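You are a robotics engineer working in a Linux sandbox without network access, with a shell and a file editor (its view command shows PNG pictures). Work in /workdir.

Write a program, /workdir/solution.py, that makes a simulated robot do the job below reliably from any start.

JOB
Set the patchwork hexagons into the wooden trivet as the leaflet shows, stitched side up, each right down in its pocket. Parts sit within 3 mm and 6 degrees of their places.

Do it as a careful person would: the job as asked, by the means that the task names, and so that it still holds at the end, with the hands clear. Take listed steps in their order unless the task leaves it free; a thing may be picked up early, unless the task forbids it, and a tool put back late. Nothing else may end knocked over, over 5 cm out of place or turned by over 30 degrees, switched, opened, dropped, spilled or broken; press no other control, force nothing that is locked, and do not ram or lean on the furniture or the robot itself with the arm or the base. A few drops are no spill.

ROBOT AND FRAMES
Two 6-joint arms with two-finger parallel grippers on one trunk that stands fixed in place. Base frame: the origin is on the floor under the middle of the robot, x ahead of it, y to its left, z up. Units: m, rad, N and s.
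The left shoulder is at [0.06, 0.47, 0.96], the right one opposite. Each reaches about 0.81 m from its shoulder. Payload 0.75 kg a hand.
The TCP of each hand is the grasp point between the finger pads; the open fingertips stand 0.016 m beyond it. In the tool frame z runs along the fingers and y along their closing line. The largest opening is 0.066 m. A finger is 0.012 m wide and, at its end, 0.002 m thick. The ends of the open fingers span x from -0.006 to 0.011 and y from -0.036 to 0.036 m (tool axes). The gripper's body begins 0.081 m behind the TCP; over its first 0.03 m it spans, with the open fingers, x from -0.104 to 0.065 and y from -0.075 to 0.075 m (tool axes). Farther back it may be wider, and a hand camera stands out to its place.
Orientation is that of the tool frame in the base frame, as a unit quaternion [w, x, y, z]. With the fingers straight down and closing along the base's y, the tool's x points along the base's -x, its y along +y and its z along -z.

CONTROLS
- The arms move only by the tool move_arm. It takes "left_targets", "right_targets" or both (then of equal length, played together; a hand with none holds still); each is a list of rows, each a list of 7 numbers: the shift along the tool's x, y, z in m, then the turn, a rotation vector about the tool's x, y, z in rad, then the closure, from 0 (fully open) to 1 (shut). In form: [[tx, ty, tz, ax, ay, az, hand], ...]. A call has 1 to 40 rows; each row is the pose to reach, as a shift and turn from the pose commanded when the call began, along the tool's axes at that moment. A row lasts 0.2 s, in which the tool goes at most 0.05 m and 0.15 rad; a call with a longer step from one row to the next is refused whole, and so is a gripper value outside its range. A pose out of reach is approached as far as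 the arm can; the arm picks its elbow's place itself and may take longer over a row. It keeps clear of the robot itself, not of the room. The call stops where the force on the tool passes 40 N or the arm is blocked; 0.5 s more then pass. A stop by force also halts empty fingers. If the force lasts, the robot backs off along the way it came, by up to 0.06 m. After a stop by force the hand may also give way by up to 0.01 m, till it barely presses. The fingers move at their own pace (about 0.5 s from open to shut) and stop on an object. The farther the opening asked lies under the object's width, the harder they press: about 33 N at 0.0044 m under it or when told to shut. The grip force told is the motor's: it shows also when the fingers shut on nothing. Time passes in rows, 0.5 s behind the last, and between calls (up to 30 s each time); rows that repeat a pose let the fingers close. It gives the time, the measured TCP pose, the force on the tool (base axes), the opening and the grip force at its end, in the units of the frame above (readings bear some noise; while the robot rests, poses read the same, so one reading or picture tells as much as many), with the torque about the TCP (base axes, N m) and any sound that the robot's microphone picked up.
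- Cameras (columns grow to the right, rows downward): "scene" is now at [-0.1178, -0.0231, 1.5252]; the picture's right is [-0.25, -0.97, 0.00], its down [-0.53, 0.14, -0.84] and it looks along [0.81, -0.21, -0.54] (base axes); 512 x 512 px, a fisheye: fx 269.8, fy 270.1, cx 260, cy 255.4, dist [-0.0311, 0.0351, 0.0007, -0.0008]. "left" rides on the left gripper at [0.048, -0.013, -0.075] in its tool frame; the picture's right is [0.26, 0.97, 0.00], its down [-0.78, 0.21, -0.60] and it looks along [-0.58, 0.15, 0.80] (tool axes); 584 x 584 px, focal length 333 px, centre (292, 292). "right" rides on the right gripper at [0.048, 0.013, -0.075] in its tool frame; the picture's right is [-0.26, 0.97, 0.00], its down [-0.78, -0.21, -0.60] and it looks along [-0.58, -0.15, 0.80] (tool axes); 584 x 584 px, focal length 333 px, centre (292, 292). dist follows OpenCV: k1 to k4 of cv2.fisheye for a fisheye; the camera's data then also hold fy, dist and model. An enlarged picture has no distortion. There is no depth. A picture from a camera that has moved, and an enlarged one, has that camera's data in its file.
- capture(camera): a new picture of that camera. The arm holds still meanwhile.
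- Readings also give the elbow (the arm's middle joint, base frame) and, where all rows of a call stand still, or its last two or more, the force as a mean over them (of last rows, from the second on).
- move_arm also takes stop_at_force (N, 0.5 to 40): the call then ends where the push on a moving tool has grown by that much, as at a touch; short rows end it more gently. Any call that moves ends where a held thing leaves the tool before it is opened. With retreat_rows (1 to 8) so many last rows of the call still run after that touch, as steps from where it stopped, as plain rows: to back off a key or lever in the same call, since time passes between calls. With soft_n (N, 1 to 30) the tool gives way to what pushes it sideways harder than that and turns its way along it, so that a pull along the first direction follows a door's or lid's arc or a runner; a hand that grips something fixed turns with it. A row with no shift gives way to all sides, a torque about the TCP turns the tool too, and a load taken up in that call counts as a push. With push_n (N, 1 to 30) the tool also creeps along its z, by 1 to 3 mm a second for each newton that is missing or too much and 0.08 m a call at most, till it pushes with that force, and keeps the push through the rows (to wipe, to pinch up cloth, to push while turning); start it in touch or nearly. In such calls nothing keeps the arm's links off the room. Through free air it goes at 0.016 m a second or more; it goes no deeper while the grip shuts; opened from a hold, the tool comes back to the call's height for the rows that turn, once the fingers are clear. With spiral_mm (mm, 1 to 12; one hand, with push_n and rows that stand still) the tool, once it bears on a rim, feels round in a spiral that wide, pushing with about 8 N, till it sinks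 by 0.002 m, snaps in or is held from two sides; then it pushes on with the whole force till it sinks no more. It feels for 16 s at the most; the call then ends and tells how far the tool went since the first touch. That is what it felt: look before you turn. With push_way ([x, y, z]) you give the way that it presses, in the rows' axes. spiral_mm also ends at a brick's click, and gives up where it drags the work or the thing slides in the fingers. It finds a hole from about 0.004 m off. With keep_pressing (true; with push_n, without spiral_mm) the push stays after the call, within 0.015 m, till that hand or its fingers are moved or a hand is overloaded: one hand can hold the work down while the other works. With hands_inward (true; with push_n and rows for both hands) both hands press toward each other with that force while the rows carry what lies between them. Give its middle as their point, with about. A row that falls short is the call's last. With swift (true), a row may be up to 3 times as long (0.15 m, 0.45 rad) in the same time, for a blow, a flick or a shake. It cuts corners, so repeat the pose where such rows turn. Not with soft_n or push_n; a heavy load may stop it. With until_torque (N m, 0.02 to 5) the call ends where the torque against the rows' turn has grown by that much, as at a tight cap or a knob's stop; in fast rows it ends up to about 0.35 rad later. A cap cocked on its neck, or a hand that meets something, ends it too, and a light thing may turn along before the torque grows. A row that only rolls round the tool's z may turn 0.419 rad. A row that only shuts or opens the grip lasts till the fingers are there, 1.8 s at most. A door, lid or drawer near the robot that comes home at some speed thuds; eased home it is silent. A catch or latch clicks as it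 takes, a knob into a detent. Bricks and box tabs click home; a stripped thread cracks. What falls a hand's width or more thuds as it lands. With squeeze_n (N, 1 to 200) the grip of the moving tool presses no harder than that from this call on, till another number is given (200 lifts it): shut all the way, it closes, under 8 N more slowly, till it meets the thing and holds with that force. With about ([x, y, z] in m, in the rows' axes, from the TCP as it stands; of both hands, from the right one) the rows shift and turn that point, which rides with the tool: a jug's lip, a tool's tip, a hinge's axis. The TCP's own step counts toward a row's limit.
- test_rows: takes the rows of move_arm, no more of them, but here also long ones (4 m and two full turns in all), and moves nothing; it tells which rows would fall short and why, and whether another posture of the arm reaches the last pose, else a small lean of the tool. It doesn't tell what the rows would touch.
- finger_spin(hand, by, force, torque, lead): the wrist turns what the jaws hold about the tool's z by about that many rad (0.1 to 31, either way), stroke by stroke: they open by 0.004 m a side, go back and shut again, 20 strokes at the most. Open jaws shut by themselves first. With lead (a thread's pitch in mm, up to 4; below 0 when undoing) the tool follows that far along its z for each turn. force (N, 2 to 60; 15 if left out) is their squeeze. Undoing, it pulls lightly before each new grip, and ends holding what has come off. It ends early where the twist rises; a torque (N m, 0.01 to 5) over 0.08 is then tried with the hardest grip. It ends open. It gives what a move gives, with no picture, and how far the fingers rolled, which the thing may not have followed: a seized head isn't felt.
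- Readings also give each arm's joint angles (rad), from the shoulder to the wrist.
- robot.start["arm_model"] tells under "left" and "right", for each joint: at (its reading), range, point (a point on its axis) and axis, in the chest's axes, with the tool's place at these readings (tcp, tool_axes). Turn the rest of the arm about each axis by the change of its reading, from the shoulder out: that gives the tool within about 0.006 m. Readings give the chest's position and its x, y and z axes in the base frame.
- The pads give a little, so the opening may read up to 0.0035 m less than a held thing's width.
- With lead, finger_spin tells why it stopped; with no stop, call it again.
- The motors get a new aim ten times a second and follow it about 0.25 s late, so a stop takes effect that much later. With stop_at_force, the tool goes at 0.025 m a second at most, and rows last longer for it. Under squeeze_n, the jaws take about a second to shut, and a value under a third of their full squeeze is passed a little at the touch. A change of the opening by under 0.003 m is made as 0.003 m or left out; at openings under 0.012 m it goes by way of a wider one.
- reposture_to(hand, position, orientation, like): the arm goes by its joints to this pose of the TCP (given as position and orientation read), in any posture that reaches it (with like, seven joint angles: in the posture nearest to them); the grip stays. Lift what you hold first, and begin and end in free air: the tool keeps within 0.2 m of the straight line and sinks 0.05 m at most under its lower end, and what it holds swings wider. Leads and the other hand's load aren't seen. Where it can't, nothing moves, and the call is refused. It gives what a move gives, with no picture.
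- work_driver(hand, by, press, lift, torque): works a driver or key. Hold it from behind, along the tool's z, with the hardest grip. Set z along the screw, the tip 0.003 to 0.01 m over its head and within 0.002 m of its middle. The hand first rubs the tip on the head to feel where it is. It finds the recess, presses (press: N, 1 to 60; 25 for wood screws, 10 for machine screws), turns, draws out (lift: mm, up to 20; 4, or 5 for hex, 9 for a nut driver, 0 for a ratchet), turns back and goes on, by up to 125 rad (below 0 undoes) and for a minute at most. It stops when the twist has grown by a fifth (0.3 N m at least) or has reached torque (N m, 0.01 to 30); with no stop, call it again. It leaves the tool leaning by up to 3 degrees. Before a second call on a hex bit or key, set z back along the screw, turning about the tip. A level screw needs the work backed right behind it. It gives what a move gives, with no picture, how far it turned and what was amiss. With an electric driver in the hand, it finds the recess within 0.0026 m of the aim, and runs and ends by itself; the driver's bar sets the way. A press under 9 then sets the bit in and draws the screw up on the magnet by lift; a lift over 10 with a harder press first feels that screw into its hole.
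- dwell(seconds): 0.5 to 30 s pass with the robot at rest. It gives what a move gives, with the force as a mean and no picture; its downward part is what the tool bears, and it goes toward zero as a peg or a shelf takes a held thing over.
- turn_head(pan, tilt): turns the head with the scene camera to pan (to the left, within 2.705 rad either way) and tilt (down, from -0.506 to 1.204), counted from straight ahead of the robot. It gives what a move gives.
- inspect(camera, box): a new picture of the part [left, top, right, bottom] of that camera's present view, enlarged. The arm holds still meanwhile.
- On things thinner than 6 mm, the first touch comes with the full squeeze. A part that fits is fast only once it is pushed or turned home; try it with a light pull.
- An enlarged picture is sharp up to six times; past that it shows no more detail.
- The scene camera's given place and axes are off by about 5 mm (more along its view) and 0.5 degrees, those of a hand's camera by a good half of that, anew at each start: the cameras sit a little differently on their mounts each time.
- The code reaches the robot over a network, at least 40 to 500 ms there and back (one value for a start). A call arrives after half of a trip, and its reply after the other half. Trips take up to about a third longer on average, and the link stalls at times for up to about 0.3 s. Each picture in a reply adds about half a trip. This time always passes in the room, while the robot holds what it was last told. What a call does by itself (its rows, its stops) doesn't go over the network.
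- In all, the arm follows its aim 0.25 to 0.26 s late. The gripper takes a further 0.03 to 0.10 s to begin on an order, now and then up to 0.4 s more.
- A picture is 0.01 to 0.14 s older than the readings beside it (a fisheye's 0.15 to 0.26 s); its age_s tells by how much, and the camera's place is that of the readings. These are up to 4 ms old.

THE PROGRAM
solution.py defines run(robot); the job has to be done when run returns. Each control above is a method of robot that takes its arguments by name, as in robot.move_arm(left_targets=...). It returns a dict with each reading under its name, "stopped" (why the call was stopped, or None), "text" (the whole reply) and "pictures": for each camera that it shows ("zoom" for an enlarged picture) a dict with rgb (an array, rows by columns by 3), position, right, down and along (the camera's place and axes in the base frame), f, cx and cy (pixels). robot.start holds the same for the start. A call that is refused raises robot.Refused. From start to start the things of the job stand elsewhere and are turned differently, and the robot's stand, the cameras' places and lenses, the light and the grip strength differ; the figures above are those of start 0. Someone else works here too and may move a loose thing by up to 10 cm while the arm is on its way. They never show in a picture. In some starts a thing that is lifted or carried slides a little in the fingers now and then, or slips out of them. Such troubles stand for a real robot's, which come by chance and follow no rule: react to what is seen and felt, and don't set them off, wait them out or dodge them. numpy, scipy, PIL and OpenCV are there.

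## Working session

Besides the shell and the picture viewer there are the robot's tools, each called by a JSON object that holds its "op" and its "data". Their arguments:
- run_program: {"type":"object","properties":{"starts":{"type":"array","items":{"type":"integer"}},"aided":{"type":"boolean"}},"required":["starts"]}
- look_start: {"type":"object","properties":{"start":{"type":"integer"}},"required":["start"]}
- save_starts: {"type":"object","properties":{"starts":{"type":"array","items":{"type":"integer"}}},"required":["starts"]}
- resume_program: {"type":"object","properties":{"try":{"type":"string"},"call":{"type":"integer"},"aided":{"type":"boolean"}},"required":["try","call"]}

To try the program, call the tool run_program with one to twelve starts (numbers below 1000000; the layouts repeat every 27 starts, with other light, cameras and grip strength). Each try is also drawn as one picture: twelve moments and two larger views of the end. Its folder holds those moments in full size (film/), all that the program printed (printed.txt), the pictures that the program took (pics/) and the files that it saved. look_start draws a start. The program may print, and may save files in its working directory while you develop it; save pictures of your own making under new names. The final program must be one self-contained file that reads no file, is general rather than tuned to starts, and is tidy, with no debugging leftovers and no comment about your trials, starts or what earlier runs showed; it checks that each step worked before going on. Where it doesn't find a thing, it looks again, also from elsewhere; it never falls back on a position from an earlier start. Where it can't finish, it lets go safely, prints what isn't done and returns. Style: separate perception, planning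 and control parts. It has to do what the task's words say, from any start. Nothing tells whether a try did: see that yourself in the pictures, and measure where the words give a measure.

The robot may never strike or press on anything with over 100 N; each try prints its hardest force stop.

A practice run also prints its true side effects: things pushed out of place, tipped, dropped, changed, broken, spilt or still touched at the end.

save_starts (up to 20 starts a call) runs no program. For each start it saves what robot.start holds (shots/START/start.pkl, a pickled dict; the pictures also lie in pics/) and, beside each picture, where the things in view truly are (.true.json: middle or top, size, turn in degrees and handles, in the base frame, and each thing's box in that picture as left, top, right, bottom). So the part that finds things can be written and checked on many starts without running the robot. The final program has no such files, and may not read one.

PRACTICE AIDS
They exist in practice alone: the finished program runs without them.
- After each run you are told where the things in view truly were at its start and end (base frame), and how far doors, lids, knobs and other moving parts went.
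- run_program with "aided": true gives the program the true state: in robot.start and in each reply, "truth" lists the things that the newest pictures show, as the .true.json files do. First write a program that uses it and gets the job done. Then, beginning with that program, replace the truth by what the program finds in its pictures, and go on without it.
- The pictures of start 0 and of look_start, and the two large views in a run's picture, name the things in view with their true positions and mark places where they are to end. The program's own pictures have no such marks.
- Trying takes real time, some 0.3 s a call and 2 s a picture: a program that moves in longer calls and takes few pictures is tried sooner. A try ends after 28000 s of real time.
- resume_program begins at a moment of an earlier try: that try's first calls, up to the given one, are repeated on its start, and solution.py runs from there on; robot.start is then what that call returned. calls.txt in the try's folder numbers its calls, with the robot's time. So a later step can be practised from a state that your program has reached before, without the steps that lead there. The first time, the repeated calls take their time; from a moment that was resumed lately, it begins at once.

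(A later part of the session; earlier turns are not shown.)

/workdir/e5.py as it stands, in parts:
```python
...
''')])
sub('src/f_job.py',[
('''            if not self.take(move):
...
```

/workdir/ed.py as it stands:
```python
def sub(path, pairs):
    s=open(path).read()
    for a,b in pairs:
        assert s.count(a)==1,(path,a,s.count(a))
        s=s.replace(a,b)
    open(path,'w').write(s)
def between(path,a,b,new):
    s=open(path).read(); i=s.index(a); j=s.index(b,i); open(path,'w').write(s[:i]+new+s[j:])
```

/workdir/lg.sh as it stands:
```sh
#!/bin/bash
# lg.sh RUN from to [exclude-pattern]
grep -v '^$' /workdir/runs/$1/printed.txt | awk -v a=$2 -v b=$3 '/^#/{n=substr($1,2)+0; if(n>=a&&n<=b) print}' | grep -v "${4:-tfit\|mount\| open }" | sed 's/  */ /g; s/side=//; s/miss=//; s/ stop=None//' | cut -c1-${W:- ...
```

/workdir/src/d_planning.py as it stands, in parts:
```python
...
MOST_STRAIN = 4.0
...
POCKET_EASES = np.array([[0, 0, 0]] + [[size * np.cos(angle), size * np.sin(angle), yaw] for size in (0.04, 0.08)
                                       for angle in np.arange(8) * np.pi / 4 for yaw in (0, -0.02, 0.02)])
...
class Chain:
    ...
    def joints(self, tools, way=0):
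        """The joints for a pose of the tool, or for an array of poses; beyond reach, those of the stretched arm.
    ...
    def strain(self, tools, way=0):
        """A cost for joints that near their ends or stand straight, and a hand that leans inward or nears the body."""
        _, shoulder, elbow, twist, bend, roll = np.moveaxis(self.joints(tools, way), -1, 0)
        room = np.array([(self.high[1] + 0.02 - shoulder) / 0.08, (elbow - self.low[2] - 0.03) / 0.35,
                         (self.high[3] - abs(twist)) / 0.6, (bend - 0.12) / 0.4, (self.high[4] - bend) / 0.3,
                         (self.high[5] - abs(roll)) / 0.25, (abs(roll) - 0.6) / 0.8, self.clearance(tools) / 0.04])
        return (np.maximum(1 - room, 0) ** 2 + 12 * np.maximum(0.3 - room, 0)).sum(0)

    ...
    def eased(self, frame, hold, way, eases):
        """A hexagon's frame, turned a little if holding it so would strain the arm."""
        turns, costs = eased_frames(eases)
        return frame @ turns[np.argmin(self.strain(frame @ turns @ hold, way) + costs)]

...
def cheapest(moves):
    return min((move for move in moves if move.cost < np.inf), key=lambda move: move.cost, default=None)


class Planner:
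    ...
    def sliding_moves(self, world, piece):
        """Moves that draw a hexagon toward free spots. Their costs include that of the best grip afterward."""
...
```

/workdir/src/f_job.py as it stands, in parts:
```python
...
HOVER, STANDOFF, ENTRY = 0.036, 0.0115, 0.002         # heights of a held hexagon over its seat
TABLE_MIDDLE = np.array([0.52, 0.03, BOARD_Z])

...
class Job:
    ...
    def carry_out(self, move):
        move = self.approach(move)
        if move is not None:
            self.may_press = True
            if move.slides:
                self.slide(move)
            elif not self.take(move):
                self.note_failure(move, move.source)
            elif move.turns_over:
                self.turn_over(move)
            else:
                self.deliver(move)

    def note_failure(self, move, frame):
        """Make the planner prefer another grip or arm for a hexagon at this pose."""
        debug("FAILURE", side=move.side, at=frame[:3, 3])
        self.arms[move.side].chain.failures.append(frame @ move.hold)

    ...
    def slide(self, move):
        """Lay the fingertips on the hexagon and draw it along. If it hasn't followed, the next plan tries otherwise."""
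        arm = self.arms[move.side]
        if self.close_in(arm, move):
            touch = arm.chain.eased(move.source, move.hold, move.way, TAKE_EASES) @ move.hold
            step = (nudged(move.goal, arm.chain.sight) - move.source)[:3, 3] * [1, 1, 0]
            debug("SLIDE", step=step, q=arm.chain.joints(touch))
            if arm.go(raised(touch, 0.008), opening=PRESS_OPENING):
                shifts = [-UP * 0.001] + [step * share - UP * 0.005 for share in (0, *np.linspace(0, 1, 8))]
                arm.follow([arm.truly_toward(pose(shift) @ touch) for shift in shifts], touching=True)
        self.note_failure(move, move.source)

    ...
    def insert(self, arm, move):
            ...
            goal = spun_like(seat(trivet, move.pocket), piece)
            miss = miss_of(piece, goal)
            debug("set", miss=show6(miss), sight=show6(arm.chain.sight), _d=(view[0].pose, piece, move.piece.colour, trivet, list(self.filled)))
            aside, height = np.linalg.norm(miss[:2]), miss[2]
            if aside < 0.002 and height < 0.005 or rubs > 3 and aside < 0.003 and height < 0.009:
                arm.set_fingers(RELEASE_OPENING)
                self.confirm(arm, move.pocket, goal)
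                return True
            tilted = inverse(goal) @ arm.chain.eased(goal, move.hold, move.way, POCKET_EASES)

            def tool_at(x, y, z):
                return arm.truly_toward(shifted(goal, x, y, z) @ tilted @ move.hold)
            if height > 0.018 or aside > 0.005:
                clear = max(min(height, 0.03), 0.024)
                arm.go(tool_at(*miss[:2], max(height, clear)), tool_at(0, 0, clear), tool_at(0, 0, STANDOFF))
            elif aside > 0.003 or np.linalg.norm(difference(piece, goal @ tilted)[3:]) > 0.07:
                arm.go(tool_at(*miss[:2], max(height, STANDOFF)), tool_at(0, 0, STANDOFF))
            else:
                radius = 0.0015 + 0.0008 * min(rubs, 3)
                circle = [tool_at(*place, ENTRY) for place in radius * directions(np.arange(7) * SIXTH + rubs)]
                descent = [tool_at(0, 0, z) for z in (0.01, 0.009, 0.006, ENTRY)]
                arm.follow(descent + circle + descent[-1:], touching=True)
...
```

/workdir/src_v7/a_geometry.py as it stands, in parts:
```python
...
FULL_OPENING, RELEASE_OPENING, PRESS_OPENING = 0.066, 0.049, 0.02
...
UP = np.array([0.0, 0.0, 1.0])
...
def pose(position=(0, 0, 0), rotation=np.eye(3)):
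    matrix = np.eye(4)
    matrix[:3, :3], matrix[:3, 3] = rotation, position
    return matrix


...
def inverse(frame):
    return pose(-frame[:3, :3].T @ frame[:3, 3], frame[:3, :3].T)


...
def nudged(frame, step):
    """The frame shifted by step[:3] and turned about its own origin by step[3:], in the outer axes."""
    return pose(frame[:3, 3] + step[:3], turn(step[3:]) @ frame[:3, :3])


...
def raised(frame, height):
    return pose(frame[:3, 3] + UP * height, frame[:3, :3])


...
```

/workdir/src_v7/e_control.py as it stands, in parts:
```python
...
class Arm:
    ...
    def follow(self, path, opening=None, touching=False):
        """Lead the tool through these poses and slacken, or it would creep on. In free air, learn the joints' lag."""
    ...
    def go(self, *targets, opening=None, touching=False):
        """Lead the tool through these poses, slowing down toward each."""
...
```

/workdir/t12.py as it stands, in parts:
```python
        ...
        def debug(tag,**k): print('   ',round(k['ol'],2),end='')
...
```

```bash
cd /workdir; cp final_v7.py solution.py; R=$(ls runs | tail -1); echo $R; W=260 ./lg.sh $R 0 200 "tfit\|mount\| open \|held\|swing\|survey\|check" | head -50
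```

```text
039_start26133
#5 WHERE p=[('r', [0.677, -0.154]), ('p', [0.513, 0.216]), ('p', [0.66, -0.301]), ('b', [0.513, -0.153]), ('b', [0.431, 0.216]), ('b', [0.635, 0.298]), ('b', [0.424, -0.15]), ('g', [0.596, -0.152]), ('g', [0.476, 0.319]), ('g', [0.473, -0.237]), ('g', [0.553, 
#5 PLAN right lean=40.0 pocket=None cost=2.01 at=[ 0.677 -0.154 0.765] col=red
#6 piece d=[ 11.8 11.1 -5.6 | -0.9 1.4 -1.3] sc=0.8624 st=0.867 ol=0.8604
#6 move r n=5 err=[ 0.1 -0.6 -1.2 | -0.0 0.2 -0.1] o=0.066
#7 piece d=[ 0.8 0.8 1.2 | 0.3 0.9 0.2] sc=0.8419 st=0.8926 ol=0.8202
#7 SLIDE step=[-0.047 0.008 0. ] q=[ 0.563 1.176 0.689 -0.415 0.719 -2.377]
#7 move r n=2 err=[ -0.2 -0.3 1.9 | 0.0 -0.0 0.1] o=0.0211
#7 move r n=10 err=[ 1.5 1.5 0.3 | 0.3 -0.3 0.0] o=0.0211
#7 FAILURE right at=[ 0.69 -0.142 0.761]
#7 move r n=3 err=[ -1.5 -0.6 -0.7 | 0.0 0.3 -0.1] o=0.066
#9 WHERE p=[('r', [0.671, -0.153]), ('p', [0.513, 0.216]), ('p', [0.66, -0.301]), ('b', [0.513, -0.153]), ('b', [0.431, 0.216]), ('b', [0.635, 0.298]), ('b', [0.423, -0.15]), ('g', [0.593, -0.152]), ('g', [0.476, 0.319]), ('g', [0.473, -0.237]), ('g', [0.553, 
#9 PLAN right lean=30.0 pocket=None cost=2.01 at=[ 0.66 -0.301 0.765] col=pink
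#10 piece d=[ 11.7 6.7 -7.5 | 8.6 -3.1 15.4] sc=0.7173 st=0.3864 ol=0.8828
#10 REPLAN right lean=30.0 pocket=None cost=2.01 slides=True
#10 move r n=7 err=[ 2.0 -0.9 0.6 | -0.1 -0.4 -0.0] o=0.066
#11 piece d=[ 1.6 0.3 0.1 | 0.8 3.9 0.9] sc=0.7576 st=0.6594 ol=0.8067
#11 SLIDE step=[-0.002 0.04 0. ] q=[ 0.316 0.941 1.104 -0.181 0.656 -2.408]
#11 move r n=3 err=[ 0.1 -0.1 0.5 | -0.0 -0.0 -0.0] o=0.0215
#11 move r n=10 err=[ 11.5 -24.2 9.8 | -0.4 -1.1 -2.1] o=0.0191
#11 FAILURE right at=[ 0.673 -0.294 0.758]
#11 move r n=3 err=[ -2.1 2.0 -1.6 | 0.0 0.2 0.1] o=0.066
#13 WHERE p=[('r', [0.671, -0.153]), ('p', [0.513, 0.216]), ('p', [0.662, -0.297]), ('b', [0.513, -0.153]), ('b', [0.431, 0.216]), ('b', [0.635, 0.298]), ('b', [0.424, -0.15]), ('g', [0.593, -0.152]), ('g', [0.476, 0.319]), ('g', [0.473, -0.237]), ('g', [0.553
#13 PLAN left lean=30.0 pocket=None cost=2.01 at=[0.635 0.298 0.765] col=blue
#14 piece d=[ 14.7 24.0 6.1 | -3.9 0.4 7.0] sc=0.8585 st=0.9732 ol=0.8093
#14 move l n=5 err=[ -0.4 -0.1 1.1 | 0.1 -0.1 0.0] o=0.066
#15 piece d=[ 1.9 4.7 2.0 | -0.4 -1.5 0.5] sc=0.9175 st=0.9896 ol=0.8815
#15 SLIDE step=[-0.037 -0.063 -0. ] q=[-0.05 0.97 1.046 -0.679 0.993 -1.631]
#15 move l n=2 err=[ -2.4 -0.1 -4.2 | 0.1 0.4 -0.0] o=0.0191
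#15 move l n=10 err=[ 2.7 0.2 2.0 | 0.1 -0.7 -0.1] o=0.0191
#15 FAILURE left at=[0.651 0.327 0.773]
#15 move l n=3 err=[ 1.2 0.4 0.6 | 0.1 -0.7 -0.1] o=0.0657
#17 WHERE p=[('r', [0.671, -0.153]), ('p', [0.513, 0.216]), ('p', [0.662, -0.297]), ('b', [0.513, -0.153]), ('b', [0.431, 0.216]), ('b', [0.633, 0.286]), ('b', [0.423, -0.149]), ('g', [0.593, -0.152]), ('g', [0.476, 0.319]), ('g', [0.473, -0.237]), ('g', [0.55
#17 PLAN right lean=30.0 pocket=None cost=2.01 at=[ 0.473 -0.237 0.765] col=green
#18 piece d=[ 9.8 6.8 -2.6 | -1.3 1.6 -1.9] sc=0.6772 st=0.7897 ol=0.629
#18 move r n=4 err=[ -1.7 0.5 -1.0 | 0.1 0.2 -0.1] o=0.066
#19 piece d=[ 0.2 0.5 0.8 | 0.5 -0.4 -0.1] sc=0.6881 st=0.7913 ol=0.6365
#19 SLIDE step=[ 0.03 -0.007 0. ] q=[ 0.693 0.596 1.807 -0.796 0.587 -1.577]
#19 move r n=2 err=[ 0.1 1.3 -0.4 | 0.3 0.1 0.2] o=0.0215
#19 move r n=10 err=[ -0.6 8.4 6.2 | 0.5 -0.6 0.7] o=0.0211
#19 FAILURE right at=[ 0.483 -0.229 0.763]
#19 move r n=3 err=[ 1.4 -0.7 -1.3 | 0.1 -0.1 -0.2] o=0.066
#21 WHERE p=[('r', [0.671, -0.153]), ('p', [0.513, 0.216]), ('p', [0.662, -0.297]), ('b', [0.431, 0.216]), ('b', [0.513, -0.153]), ('b', [0.634, 0.286]), ('b', [0.424, -0.15]), ('g', [0.593, -0.152]), ('g', [0.476, 0.319]), ('g', [0.553, 0.299]), ('g', [0.499,
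#21 PLAN right lean=40.0 pocket=(0, 1) cost=1.7211 at=[ 0.671 -0.153 0.765] col=red
#22 piece d=[ 11.8 11.1 -5.9 | -0.8 1.7 -1.9] sc=0.845 st=0.8407 ol=0.8468
#22 move r n=5 err=[ -2.2 -0.7 -1.2 | -0.3 0.2 -0.1] o=0.066
#23 piece d=[ 0.5 0.4 1.2 | 0.4 0.5 -0.0] sc=0.8663 st=0.8958 ol=0.8537
#23 move r n=2 err=[ -1.2 1.9 0.0 | 0.2 0.1 0.0] o=0.066
#23 move r n=2 err=[ -0.4 0.3 1.0 | 0.0 -0.1 -0.2] o=0.066
#23 straddle off=[-0.3 -0.4 1. ]
#23 shut o=0.0452
```

```bash
cd /workdir; export OMP_NUM_THREADS=1; cat > e6.py <<'E'
from ed import *
between('src/f_job.py','''            step = (nudged(move.goal''','''        self.note_failure(move, move.source)

    def take''','''            step = (move.goal - move.piece.pose)[:3, 3]
            debug("SLIDE", step=step, q=arm.chain.joints(touch))
            if arm.go(raised(touch, 0.008), opening=PRESS_OPENING) and arm.go(raised(touch, -SLIDE_DEPTH), touching=True):
                arm.follow([pose(step * share - UP * SLIDE_DEPTH) @ touch for share in np.linspace(0, 1, 9)], touching=True)
''')
sub('src/f_job.py',[
('''TABLE_MIDDLE = ''','''SLIDE_DEPTH = 0.011                                   # how far the soft arm aims under a top that it bears on
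TABLE_MIDDLE = '''),
('''            tilted = inverse(goal) @ arm.chain.eased(goal, move.hold, move.way, POCKET_EASES)

''','''            tilted = inverse(goal) @ arm.chain.eased(goal, move.hold, move.way, POCKET_EASES)
            if arm.chain.strain(goal @ tilted @ move.hold, move.way) > 2 * MOST_STRAIN:
                debug("FAR")
                return False

''')])
E
python e6.py
cat > x_slide.py <<'E'

MOST_MOVES = 6
_next = Planner.next_move
FORCED = {"n": 0, "piece": None}
_plan = Job.plan
def _forced_plan(self):
    global SLIDE_DEPTH
    move = _plan(self)
    FORCED["n"] += 1
    want = {1: ("red", 0.69, -0.14), 2: ("yellow", 0.717, 0.229), 3: ("blue", 0.645, 0.32), 4: ("blue", 0.43, 0.23), 5: ("red", 0.56, -0.22)}.get(FORCED["n"])
    debug("WHERE", p=[(p.colour[0], p.pose[:2, 3].round(3).tolist()) for p in self.world.pieces if p.colour in ("red", "yellow", "blue")])
    FORCED["piece"] = None
    if want:
        piece = min((p for p in self.world.pieces if p.colour == want[0]), key=lambda p: np.linalg.norm(p.pose[:2, 3] - want[1:]))
        FORCED["piece"] = piece
        return cheapest(self.planner.sliding_moves(self.world, piece)) or move
    return None
Job.plan = _forced_plan
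def _forced_next(self, world, pieces, pockets):
    if FORCED["piece"] is not None and pieces[0] is FORCED["piece"]:
        return cheapest(self.sliding_moves(world, pieces[0]))
    return _next(self, world, pieces, pockets)
Planner.next_move = _forced_next
E
python mkres.py "[]" x_slide.py
```

```text
1611 lines
```

{"op": "resume_program", "data": {"try": "036_start26133", "call": 1}}

```text
start 26133: the program ran to its end; ended at 102 s after 57 calls; force stops 0; side effects: none; picture: runs/040_start26133/film.png
truly, at the start (base frame, m): trivet base middle [0.57, 0.05, 0.756], turned -90.0 degrees; yellow hexagon middle [0.604, 0.237, 0.756], turned 118.0 degrees; yellow hexagon middle [0.717, 0.229, 0.756], turned -139.0 degrees; red hexagon middle [0.562, -0.222, 0.756], turned 123.0 degrees; red hexagon middle [0.687, -0.137, 0.756], turned 124.0 degrees; pink hexagon middle [0.672, -0.288, 0.753], turned 46.0 degrees; pink hexagon middle [0.52, 0.237, 0.756], turned 103.0 degrees; blue hexagon middle [0.645, 0.322, 0.756], turned 107.0 degrees; blue hexagon middle [0.429, -0.134, 0.756], turned -45.0 degrees; blue hexagon middle [0.437, 0.237, 0.756], turned 136.0 degrees; blue hexagon middle [0.52, -0.137, 0.756], turned 100.0 degrees; green hexagon middle [0.562, 0.322, 0.756], turned 138.0 degrees; green hexagon middle [0.479, -0.222, 0.756], turned 98.0 degrees; green hexagon middle [0.483, 0.342, 0.756], turned 11.0 degrees; green hexagon middle [0.604, -0.137, 0.756], turned 98.0 degrees; trivet parts board middle [0.562, 0.05, 0.744], turned -90.0 degrees
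truly, at the end (base frame, m): trivet base middle [0.57, 0.05, 0.756], turned -90.0 degrees; yellow hexagon middle [0.604, 0.237, 0.756], turned 118.0 degrees; yellow hexagon middle [0.71, 0.211, 0.756], turned -137.0 degrees; red hexagon middle [0.596, -0.214, 0.756], turned 123.0 degrees; red hexagon middle [0.666, -0.127, 0.756], turned 123.0 degrees; pink hexagon middle [0.672, -0.288, 0.753], turned 46.0 degrees; pink hexagon middle [0.52, 0.237, 0.756], turned 103.0 degrees; blue hexagon middle [0.637, 0.297, 0.756], turned 104.0 degrees; blue hexagon middle [0.429, -0.134, 0.756], turned -45.0 degrees; blue hexagon middle [0.469, 0.215, 0.756], turned 134.0 degrees; blue hexagon middle [0.52, -0.137, 0.756], turned 100.0 degrees; green hexagon middle [0.562, 0.322, 0.756], turned 138.0 degrees; green hexagon middle [0.479, -0.222, 0.756], turned 98.0 degrees; green hexagon middle [0.483, 0.342, 0.756], turned 11.0 degrees; green hexagon middle [0.604, -0.137, 0.756], turned 98.0 degrees
```

```bash
cd /workdir; cp final_v7.py solution.py; R=$(ls runs | tail -1); echo $R; W=230 ./lg.sh $R 0 200 "tfit\|mount\| open \|held\|swing\|survey\|check\|FAILURE\|piece d" | head -50
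```

```text
040_start26133
#4 WHERE p=[('y', [0.594, 0.215]), ('y', [0.705, 0.206]), ('r', [0.554, -0.238]), ('r', [0.677, -0.154]), ('b', [0.513, -0.153]), ('b', [0.431, 0.216]), ('b', [0.635, 0.298]), ('b', [0.423, -0.15])]
#4 PLAN right lean=40.0 pocket=None cost=2.01 at=[ 0.677 -0.154 0.765] col=red
#5 move r n=5 err=[ -2.2 1.2 -3.4 | -0.1 0.3 0.2] o=0.066
#6 SLIDE step=[-0.035 0.02 0. ] q=[ 0.576 1.202 0.639 -0.457 0.772 -2.374]
#6 move r n=2 err=[ -0.5 -0.9 -0.8 | -0.2 0.1 -0.2] o=0.0211
#6 move r n=1 err=[ 4.2 1.9 13.1 | 0.4 -1.1 -0.1] o=0.0211
#6 move r n=9 err=[ 12.2 -8.6 13.4 | 0.4 -1.5 -0.7] o=0.0211
#6 move r n=3 err=[ -0.7 2.1 0.8 | 0.2 -0.2 0.1] o=0.0657
#7 WHERE p=[('y', [0.594, 0.215]), ('y', [0.705, 0.206]), ('r', [0.656, -0.145]), ('r', [0.554, -0.238]), ('b', [0.513, -0.153]), ('b', [0.431, 0.216]), ('b', [0.635, 0.298]), ('b', [0.423, -0.15])]
#7 PLAN left lean=40.0 pocket=None cost=2.3086 at=[0.705 0.206 0.765] col=yellow
#8 move l n=5 err=[ 1.0 1.3 1.4 | 0.0 -0.0 0.1] o=0.066
#9 SLIDE step=[-0.02 -0.035 0. ] q=[-0.251 1.052 0.943 -0.561 0.528 -2.387]
#9 move l n=2 err=[ -1.2 1.3 -2.9 | 0.4 0.1 -0.2] o=0.0211
#9 move l n=1 err=[ 4.0 -0.6 12.4 | -0.4 -1.1 0.2] o=0.0211
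#9 move l n=9 err=[ 10.3 12.1 11.9 | -0.2 -1.5 1.3] o=0.0208
#9 move l n=3 err=[ 0.1 -0.6 0.9 | 0.2 0.0 0.0] o=0.0657
#10 WHERE p=[('y', [0.594, 0.215]), ('y', [0.698, 0.189]), ('r', [0.656, -0.145]), ('r', [0.554, -0.238]), ('b', [0.513, -0.153]), ('b', [0.431, 0.216]), ('b', [0.635, 0.298]), ('b', [0.423, -0.15])]
#10 PLAN left lean=30.0 pocket=None cost=2.01 at=[0.635 0.298 0.765] col=blue
#11 move l n=5 err=[ -0.3 -0.8 1.2 | -0.1 -0.0 0.1] o=0.0657
#12 SLIDE step=[-0.02 -0.035 0. ] q=[-0.05 0.969 1.047 -0.678 0.991 -1.631]
#12 move l n=2 err=[ -0.3 -0.1 -2.4 | 0.1 -0.0 0.1] o=0.0195
#12 move l n=1 err=[ 1.6 0.2 12.4 | -0.5 -0.8 -0.1] o=0.0198
#12 move l n=9 err=[ 10.1 11.6 12.7 | -0.1 -1.7 1.3] o=0.0195
#12 move l n=3 err=[ 0.4 0.7 0.3 | 0.2 -0.3 -0.1] o=0.066
#13 WHERE p=[('y', [0.594, 0.214]), ('y', [0.698, 0.189]), ('r', [0.656, -0.145]), ('r', [0.554, -0.238]), ('b', [0.513, -0.153]), ('b', [0.431, 0.216]), ('b', [0.627, 0.273]), ('b', [0.423, -0.15])]
#13 PLAN left lean=30.0 pocket=None cost=2.0143 at=[0.431 0.216 0.765] col=blue
#14 move l n=4 err=[ 2.4 -0.7 1.6 | -0.1 -0.2 0.2] o=0.066
#15 SLIDE step=[ 0.035 -0.02 0. ] q=[-0.333 0.481 2.047 -1.09 0.475 -1.316]
#15 move l n=2 err=[ 0.9 1.4 -0.9 | 0.2 -0.1 -0.0] o=0.0211
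#15 move l n=1 err=[ 3.7 -0.1 10.9 | -0.8 -0.9 0.1] o=0.0218
#15 move l n=9 err=[ 0.7 -2.7 12.7 | -0.8 -0.4 -0.6] o=0.0201
#15 move l n=3 err=[ 1.2 0.0 0.5 | 0.0 -0.3 0.1] o=0.0657
#16 WHERE p=[('y', [0.594, 0.214]), ('y', [0.698, 0.189]), ('r', [0.656, -0.145]), ('r', [0.555, -0.238]), ('b', [0.463, 0.194]), ('b', [0.513, -0.153]), ('b', [0.627, 0.273]), ('b', [0.423, -0.15])]
#16 PLAN right lean=30.0 pocket=None cost=2.01 at=[ 0.555 -0.238 0.765] col=red
#17 move r n=4 err=[ -1.1 0.1 -0.5 | -0.1 0.2 0.2] o=0.0657
#18 SLIDE step=[0.04 0. 0. ] q=[ 0.631 0.881 1.223 -0.592 1.011 -1.521]
#18 move r n=2 err=[ 0.9 1.1 -0.2 | 0.0 -0.1 0.2] o=0.0198
#18 move r n=1 err=[ 2.3 3.0 12.8 | 0.3 -1.0 0.1] o=0.0198
#18 move r n=9 err=[ -3.3 13.7 12.1 | 0.7 -0.8 0.9] o=0.0198
#18 move r n=3 err=[ 1.6 -1.7 2.7 | 0.4 -0.1 -0.5] o=0.066
#19 WHERE p=[('y', [0.595, 0.214]), ('y', [0.698, 0.189]), ('r', [0.588, -0.23]), ('r', [0.656, -0.145]), ('b', [0.463, 0.194]), ('b', [0.513, -0.153]), ('b', [0.627, 0.273]), ('b', [0.424, -0.15])]
```

```bash
cd /workdir; ls; ls src; wc -l src/*; cat build.py; cat lint.py
```

```text
an1.py
base.py
build.py
ck.py
d1.py
d10.py
d2.py
d3.py
d4.py
d5.py
d6.py
d7.py
d8.py
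d9.py
dev.py
devhead.py
e1.py
e2.py
e3.py
e4.py
e5.py
e6.py
ed.py
end32_0.png
end32_1.png
ev.py
ev.sh
exp1.py
extra32.png
fail36.png
final_v7.py
fl.py
geo1.py
geo2.py
lag1.py
lg.sh
lint.py
lv.py
m1.py
m2.py
m3.py
m32.py
m32b.py
m32c.py
m33.py
m33c.py
m36.py
m36b.py
m4.py
m5.py
m6.py
m7.py
m8.py
mk13.py
mkres.py
mkset.py
mom.py
mont.py
my
ov.py
p1.py
p2.py
p3.py
p4.py
p5.py
p6.py
p7.py
p8.py
pics
pk.py
pk2.py
q1.py
q2.py
q3.py
q4.py
q5.py
q6.py
runs
set011.pkl
set013.pkl
sh.py
sh2.py
sh3.py
shots
solution.py
src
src_v1
src_v2
src_v3
src_v4
src_v5
src_v5pre
src_v6
src_v7
start0
stat1.py
stitch32.png
stop33.png
t1.py
t10.py
t11.py
t12.py
t2.py
t3.py
t4.py
t5.py
t6.py
t7.py
t8.py
t9.py
x_drop.py
x_drop2.py
x_drop3.py
x_few.py
x_flip.py
x_map.py
x_slide.py
x_stand.py
x_two.py
a_geometry.py
b_vision.py
c_scene.py
d_planning.py
e_control.py
f_job.py
  148 src/a_geometry.py
  260 src/b_vision.py
  311 src/c_scene.py
  284 src/d_planning.py
  166 src/e_control.py
  413 src/f_job.py
 1582 total
import glob,re,sys
final='final' in sys.argv
job=[a for a in sys.argv[1:] if a.endswith('.py')]
files=sorted(glob.glob('/workdir/src/[a-e]_*.py'))+(job or sorted(glob.glob('/workdir/src/[f-z]_*.py')))
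s=''.join(open(f).read() for f in files)
if final: s=re.sub(r'(?m)^ *debug\(.*\n','',s)
else: s+='\n\n'+open('/workdir/devhead.py').read()
compile(s,'solution.py','exec'); open('/workdir/solution.py','w').write(s); print(len(s.splitlines()),'lines')
import ast,re,sys,collections
s=open('solution.py').read(); t=ast.parse(s)
names=collections.Counter(re.findall(r'[A-Za-z_]\w*',s))
for n in ast.walk(t):
    if isinstance(n,(ast.FunctionDef,ast.ClassDef)) and names[n.name]<2: print('unused def',n.name)
    if isinstance(n,ast.FunctionDef):
        st={x.id for x in ast.walk(n) if isinstance(x,ast.Name) and isinstance(x.ctx,ast.Store)}|{a.arg for a in n.args.args}
        ld={x.id for x in ast.walk(n) if isinstance(x,ast.Name) and isinstance(x.ctx,ast.Load)}
        for v in st-ld-{'_','self'}: print('unused local',n.name,v)
    if isinstance(n,ast.Attribute) and isinstance(n.ctx,ast.Store) and not any(isinstance(x,ast.Attribute) and x.attr==n.attr and isinstance(x.ctx,ast.Load) for x in ast.walk(t)): print('unused attr',n.attr)
top={x.id for n in t.body if isinstance(n,ast.Assign) for x in ast.walk(n) if isinstance(x,ast.Name) and isinstance(x.ctx,ast.Store)}
for v in top:
    if names[v]<2: print('unused const',v)
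import builtins
defined=top|{n.name for n in ast.walk(t) if isinstance(n,(ast.FunctionDef,ast.ClassDef))}|{x.id for x in ast.walk(t) if isinstance(x,ast.Name) and isinstance(x.ctx,ast.Store)}|{a.arg for a in ast.walk(t) if isinstance(a,ast.arg)}|set(dir(builtins))|{'np','cv2','itertools','Rotation','trouble'}
print('undefined',{x.id for x in ast.walk(t) if isinstance(x,ast.Name)}-defined)
```

```bash
cd /workdir; diff -ru src_v7 src
```

```text
diff -ru src_v7/c_scene.py src/c_scene.py
--- src_v7/c_scene.py	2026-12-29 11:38:49.109935319 +0000
+++ src/c_scene.py	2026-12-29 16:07:18.728709344 +0000
@@ -243,6 +243,7 @@
 
     def __init__(self, colour, frame, score=1.0, level=False):
         self.colour, self.pose, self.score, self.level, self.upturned = colour, frame, score, level, False
+        self.found = {}                               # its pose as an arm has found it, by the arm's side
 
 
 class World:
diff -ru src_v7/d_planning.py src/d_planning.py
--- src_v7/d_planning.py	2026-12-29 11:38:49.109904365 +0000
+++ src/d_planning.py	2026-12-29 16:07:18.729588593 +0000
@@ -8,6 +8,8 @@
 WAYS = (-1, 1)                                        # round which the wrist may have rolled
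 MOST_STRAIN = 4.0
 RELAY_COST = 1.5                                      # of setting a hexagon down on the way, to grip it anew
+SLIDE_COST = 2.0                                      # of drawing it aside under the fingertips, to grip it there
+SLIDE_LENGTH = 0.04
 FAILURE_COST = 0.7                                    # of each earlier failure with the hand held the same way
 TIPPED = pose(rotation=turn([-2.05, 0, 0]))           # a hexagon that is let go like this falls on its other face
 BODY_EDGE = np.array([0.18, 0.91])                    # x and z of the upper front edge of the robot's own body
@@ -156,15 +158,15 @@
     costs has these three axes; frame() gives the hexagon's frame that goes with an entry.
     """
 
-    def __init__(self, chains, grips, frame, opening, others, trivet, eases=np.zeros((1, 3))):
+    def __init__(self, chains, grips, frame, opening, others, trivet, eases=np.zeros((1, 3)), found=()):
         turns, turn_costs = eased_frames(eases)
         self.frames = np.array([spun(frame, sixths) for sixths in range(6)])
         tools = (self.frames[:, None] @ turns)[:, :, None] @ grips
         near = [other for other in others if distance(other, frame) < 0.2]
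         extra = crowding(tools[:, :1], opening, near, trivet) + turn_costs[:, None]
         costs = []
-        for chain in chains.values():
-            seen = nudged(frame, chain.sight * (distance(frame, trivet) < 0.2)) @ inverse(frame) @ tools
+        for side, chain in chains.items():
+            seen = (found[side] if side in found else nudged(frame, chain.sight)) @ inverse(frame) @ tools
             way = np.sign(chain.joints(seen)[..., 5])
             strain = np.maximum(chain.strain(seen), chain.strain(pose(UP * 0.04) @ seen, way) - 0.5)
             cost = np.where(strain < MOST_STRAIN, strain + extra + chain.doubt(seen[:, :1]), np.inf)
@@ -179,10 +181,11 @@
     """One hand takes a hexagon and sets it down: in a pocket or, with pocket None, on a free spot, maybe turned over.
 
     hold is the tool's pose in the hexagon's frame, and source and goal are spun so that it applies to both.
+    A move that slides only draws the hexagon along under the fingertips.
     """
 
-    def __init__(self, cost, side, way, hold, piece, source, goal, pocket):
-        self.cost, self.side, self.way, self.hold, self.piece = cost, side, way, hold, piece
+    def __init__(self, cost, side, way, hold, piece, source, goal, pocket, slides=False):
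+        self.cost, self.side, self.way, self.hold, self.piece, self.slides = cost, side, way, hold, piece, slides
         self.source, self.goal, self.pocket, self.turns_over = source, goal, pocket, goal[2, 2] < 0
 
 
@@ -195,18 +198,44 @@
         self.chains, self.sides = chains, list(chains)
         self.grips = np.array([grip(lean) for lean in LEANS])
         self.lean_costs = ((LEANS - np.radians(30)) / np.radians(20)) ** 2
+        self.touches = np.array([level_pose(0, 0, 0, yaw) @ grip(lean, depth=0)
+                                 for yaw in np.radians([0, 10, -10, 20, -20, 30]) for lean in np.radians([30, 40, 46])])
 
     def next_move(self, world, pieces, pockets):
         """The best move toward getting one of these hexagons into one of these pockets, or None."""
         takes = []
         for piece in pieces:
-            others = world.obstacles(piece)
-            holds = Holds(self.chains, self.grips, piece.pose, FULL_OPENING, others, world.trivet, TAKE_EASES)
+            holds = self.holds_on(world, piece, self.grips, FULL_OPENING)
             if piece.upturned:
                 return self.turnover_move(world, piece, holds)
             takes.append((piece, holds.costs + self.lean_costs, holds.frame))
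+        easiest = min(costs.min() for _, costs, _ in takes)
+        if easiest > SLIDE_COST:
+            slide = cheapest(move for piece in pieces for move in self.sliding_moves(world, piece))
+            if slide is not None and slide.cost < easiest:
+                return slide
         return self.best_move(world, takes, self.grips, pockets)
 
+    def holds_on(self, world, piece, grips, opening):
+        others = world.obstacles(piece)
+        return Holds(self.chains, grips, piece.pose, opening, others, world.trivet, TAKE_EASES, piece.found)
+
+    def sliding_moves(self, world, piece):
+        """Moves that draw a hexagon toward free spots. Their costs include that of the best grip afterward."""
+        if world.on_trivet(piece):
+            return
+        touches = self.holds_on(world, piece, self.touches, PRESS_OPENING)
+        entry = arm, way, number = np.unravel_index(touches.costs.argmin(), touches.costs.shape)
+        side, hold, source = self.sides[arm], self.touches[number], touches.frame(entry)
+        toward_spots = unit((world.spots - source[:3, 3])[:, :2])
+        for direction in directions(np.arange(12) * SIXTH / 2):
+            goal = pose([*SLIDE_LENGTH * direction, 0]) @ source
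+            if (toward_spots @ direction > 0.95).any() and world.room(goal[:3, 3], piece) > PIECE_WIDTH + 0.004:
+                afterward = Holds(self.chains, self.grips, goal, FULL_OPENING, world.obstacles(piece), world.trivet)
+                strain = self.chains[side].strain(goal @ hold, WAYS[way])
+                cost = SLIDE_COST + touches.costs[entry] + strain + (afterward.costs + self.lean_costs).min()
+                yield Move(cost, side, WAYS[way], hold, piece, source, goal, None, slides=True)
+
     def turnover_move(self, world, piece, holds):
         """The best move that tips a hexagon past its edge low over a free spot, with the hand leaning the other way."""
         if not len(world.spots):
diff -ru src_v7/f_job.py src/f_job.py
--- src_v7/f_job.py	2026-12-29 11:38:49.109961397 +0000
+++ src/f_job.py	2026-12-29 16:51:20.097224611 +0000
@@ -6,6 +6,7 @@
 
 MOST_MOVES = 60
 HOVER, STANDOFF, ENTRY = 0.036, 0.0115, 0.002         # heights of a held hexagon over its seat
+SLIDE_DEPTH = 0.011                                   # how far the soft arm aims under a top that it bears on
 TABLE_MIDDLE = np.array([0.52, 0.03, BOARD_Z])
 
 
@@ -55,7 +56,9 @@
         move = self.approach(move)
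         if move is not None:
             self.may_press = True
-            if not self.take(move):
+            if move.slides:
+                self.slide(move)
+            elif not self.take(move):
                 self.note_failure(move, move.source)
             elif move.turns_over:
                 self.turn_over(move)
@@ -178,7 +181,7 @@
     # -- Taking ----------------------------------------------------------------------------------------
 
     def approach(self, move):
-        """Bring a hand over the hexagon and look. One that isn't lying level is planned anew from that look.
+        """Bring a hand over the hexagon and look. Plan anew from that look if it may be tilted or is hard to reach.
 
         Returns the move with its source as the arm finds it, or None if there is nothing to take.
         """
@@ -197,13 +200,14 @@
             trivet = self.find_trivet_by(arm, view, source) if self.world.on_trivet(piece) else None
             if trivet is not None and not piece.upturned and self.press_if_nearly_in(arm, move, source, trivet):
                 return None
-            if again and not piece.level:
-                piece.pose = nudged(source, -arm.chain.sight)
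+            if again and (not piece.level or arm.chain.strain(source @ move.hold, move.way) > 0.5):
+                piece.pose, piece.found = nudged(source, -arm.chain.sight), {move.side: source}
                 if trivet is None:
                     piece.pose[2, 3] = move.source[2, 3]
                 better = self.planner.next_move(self.world, [piece], self.step()[1])
                 if better is None:
                     return None
+                debug("REPLAN", side=better.side, lean=np.degrees(np.arccos(-better.hold[2, 2])), pocket=better.pocket, cost=better.cost, slides=better.slides)
                 same_flats = abs(yaw_of(inverse(better.source) @ source)) < SIXTH / 2
                 same_posture, move = (better.side, better.way) == (move.side, move.way), better
                 if not (same_flats and same_posture):
@@ -225,6 +229,17 @@
             if arm.go(raised(behind, 0.035), opening=0.012) and arm.go(behind):
                 arm.go(beyond, touching=True)
 
+    def slide(self, move):
+        """Lay the fingertips on the hexagon and draw it along. If it hasn't followed, the next plan tries otherwise."""
+        arm = self.arms[move.side]
+        if self.close_in(arm, move):
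+            touch = arm.chain.eased(move.source, move.hold, move.way, TAKE_EASES) @ move.hold
+            step = (move.goal - move.piece.pose)[:3, 3]
+            debug("SLIDE", step=step, q=arm.chain.joints(touch))
+            if arm.go(raised(touch, 0.008), opening=PRESS_OPENING) and arm.go(raised(touch, -SLIDE_DEPTH), touching=True):
+                arm.follow([pose(step * share - UP * SLIDE_DEPTH) @ touch for share in np.linspace(0, 1, 9)], touching=True)
+        self.note_failure(move, move.source)
+
     def take(self, move):
         """Grip the hexagon, anew while the fingers sit too high or too low on it, and lift it.
 
@@ -346,6 +361,9 @@
                 self.confirm(arm, move.pocket, goal)
                 return True
             tilted = inverse(goal) @ arm.chain.eased(goal, move.hold, move.way, POCKET_EASES)
+            if arm.chain.strain(goal @ tilted @ move.hold, move.way) > 2 * MOST_STRAIN:
+                debug("FAR")
+                return False
 
             def tool_at(x, y, z):
                 return arm.truly_toward(shifted(goal, x, y, z) @ tilted @ move.hold)
```

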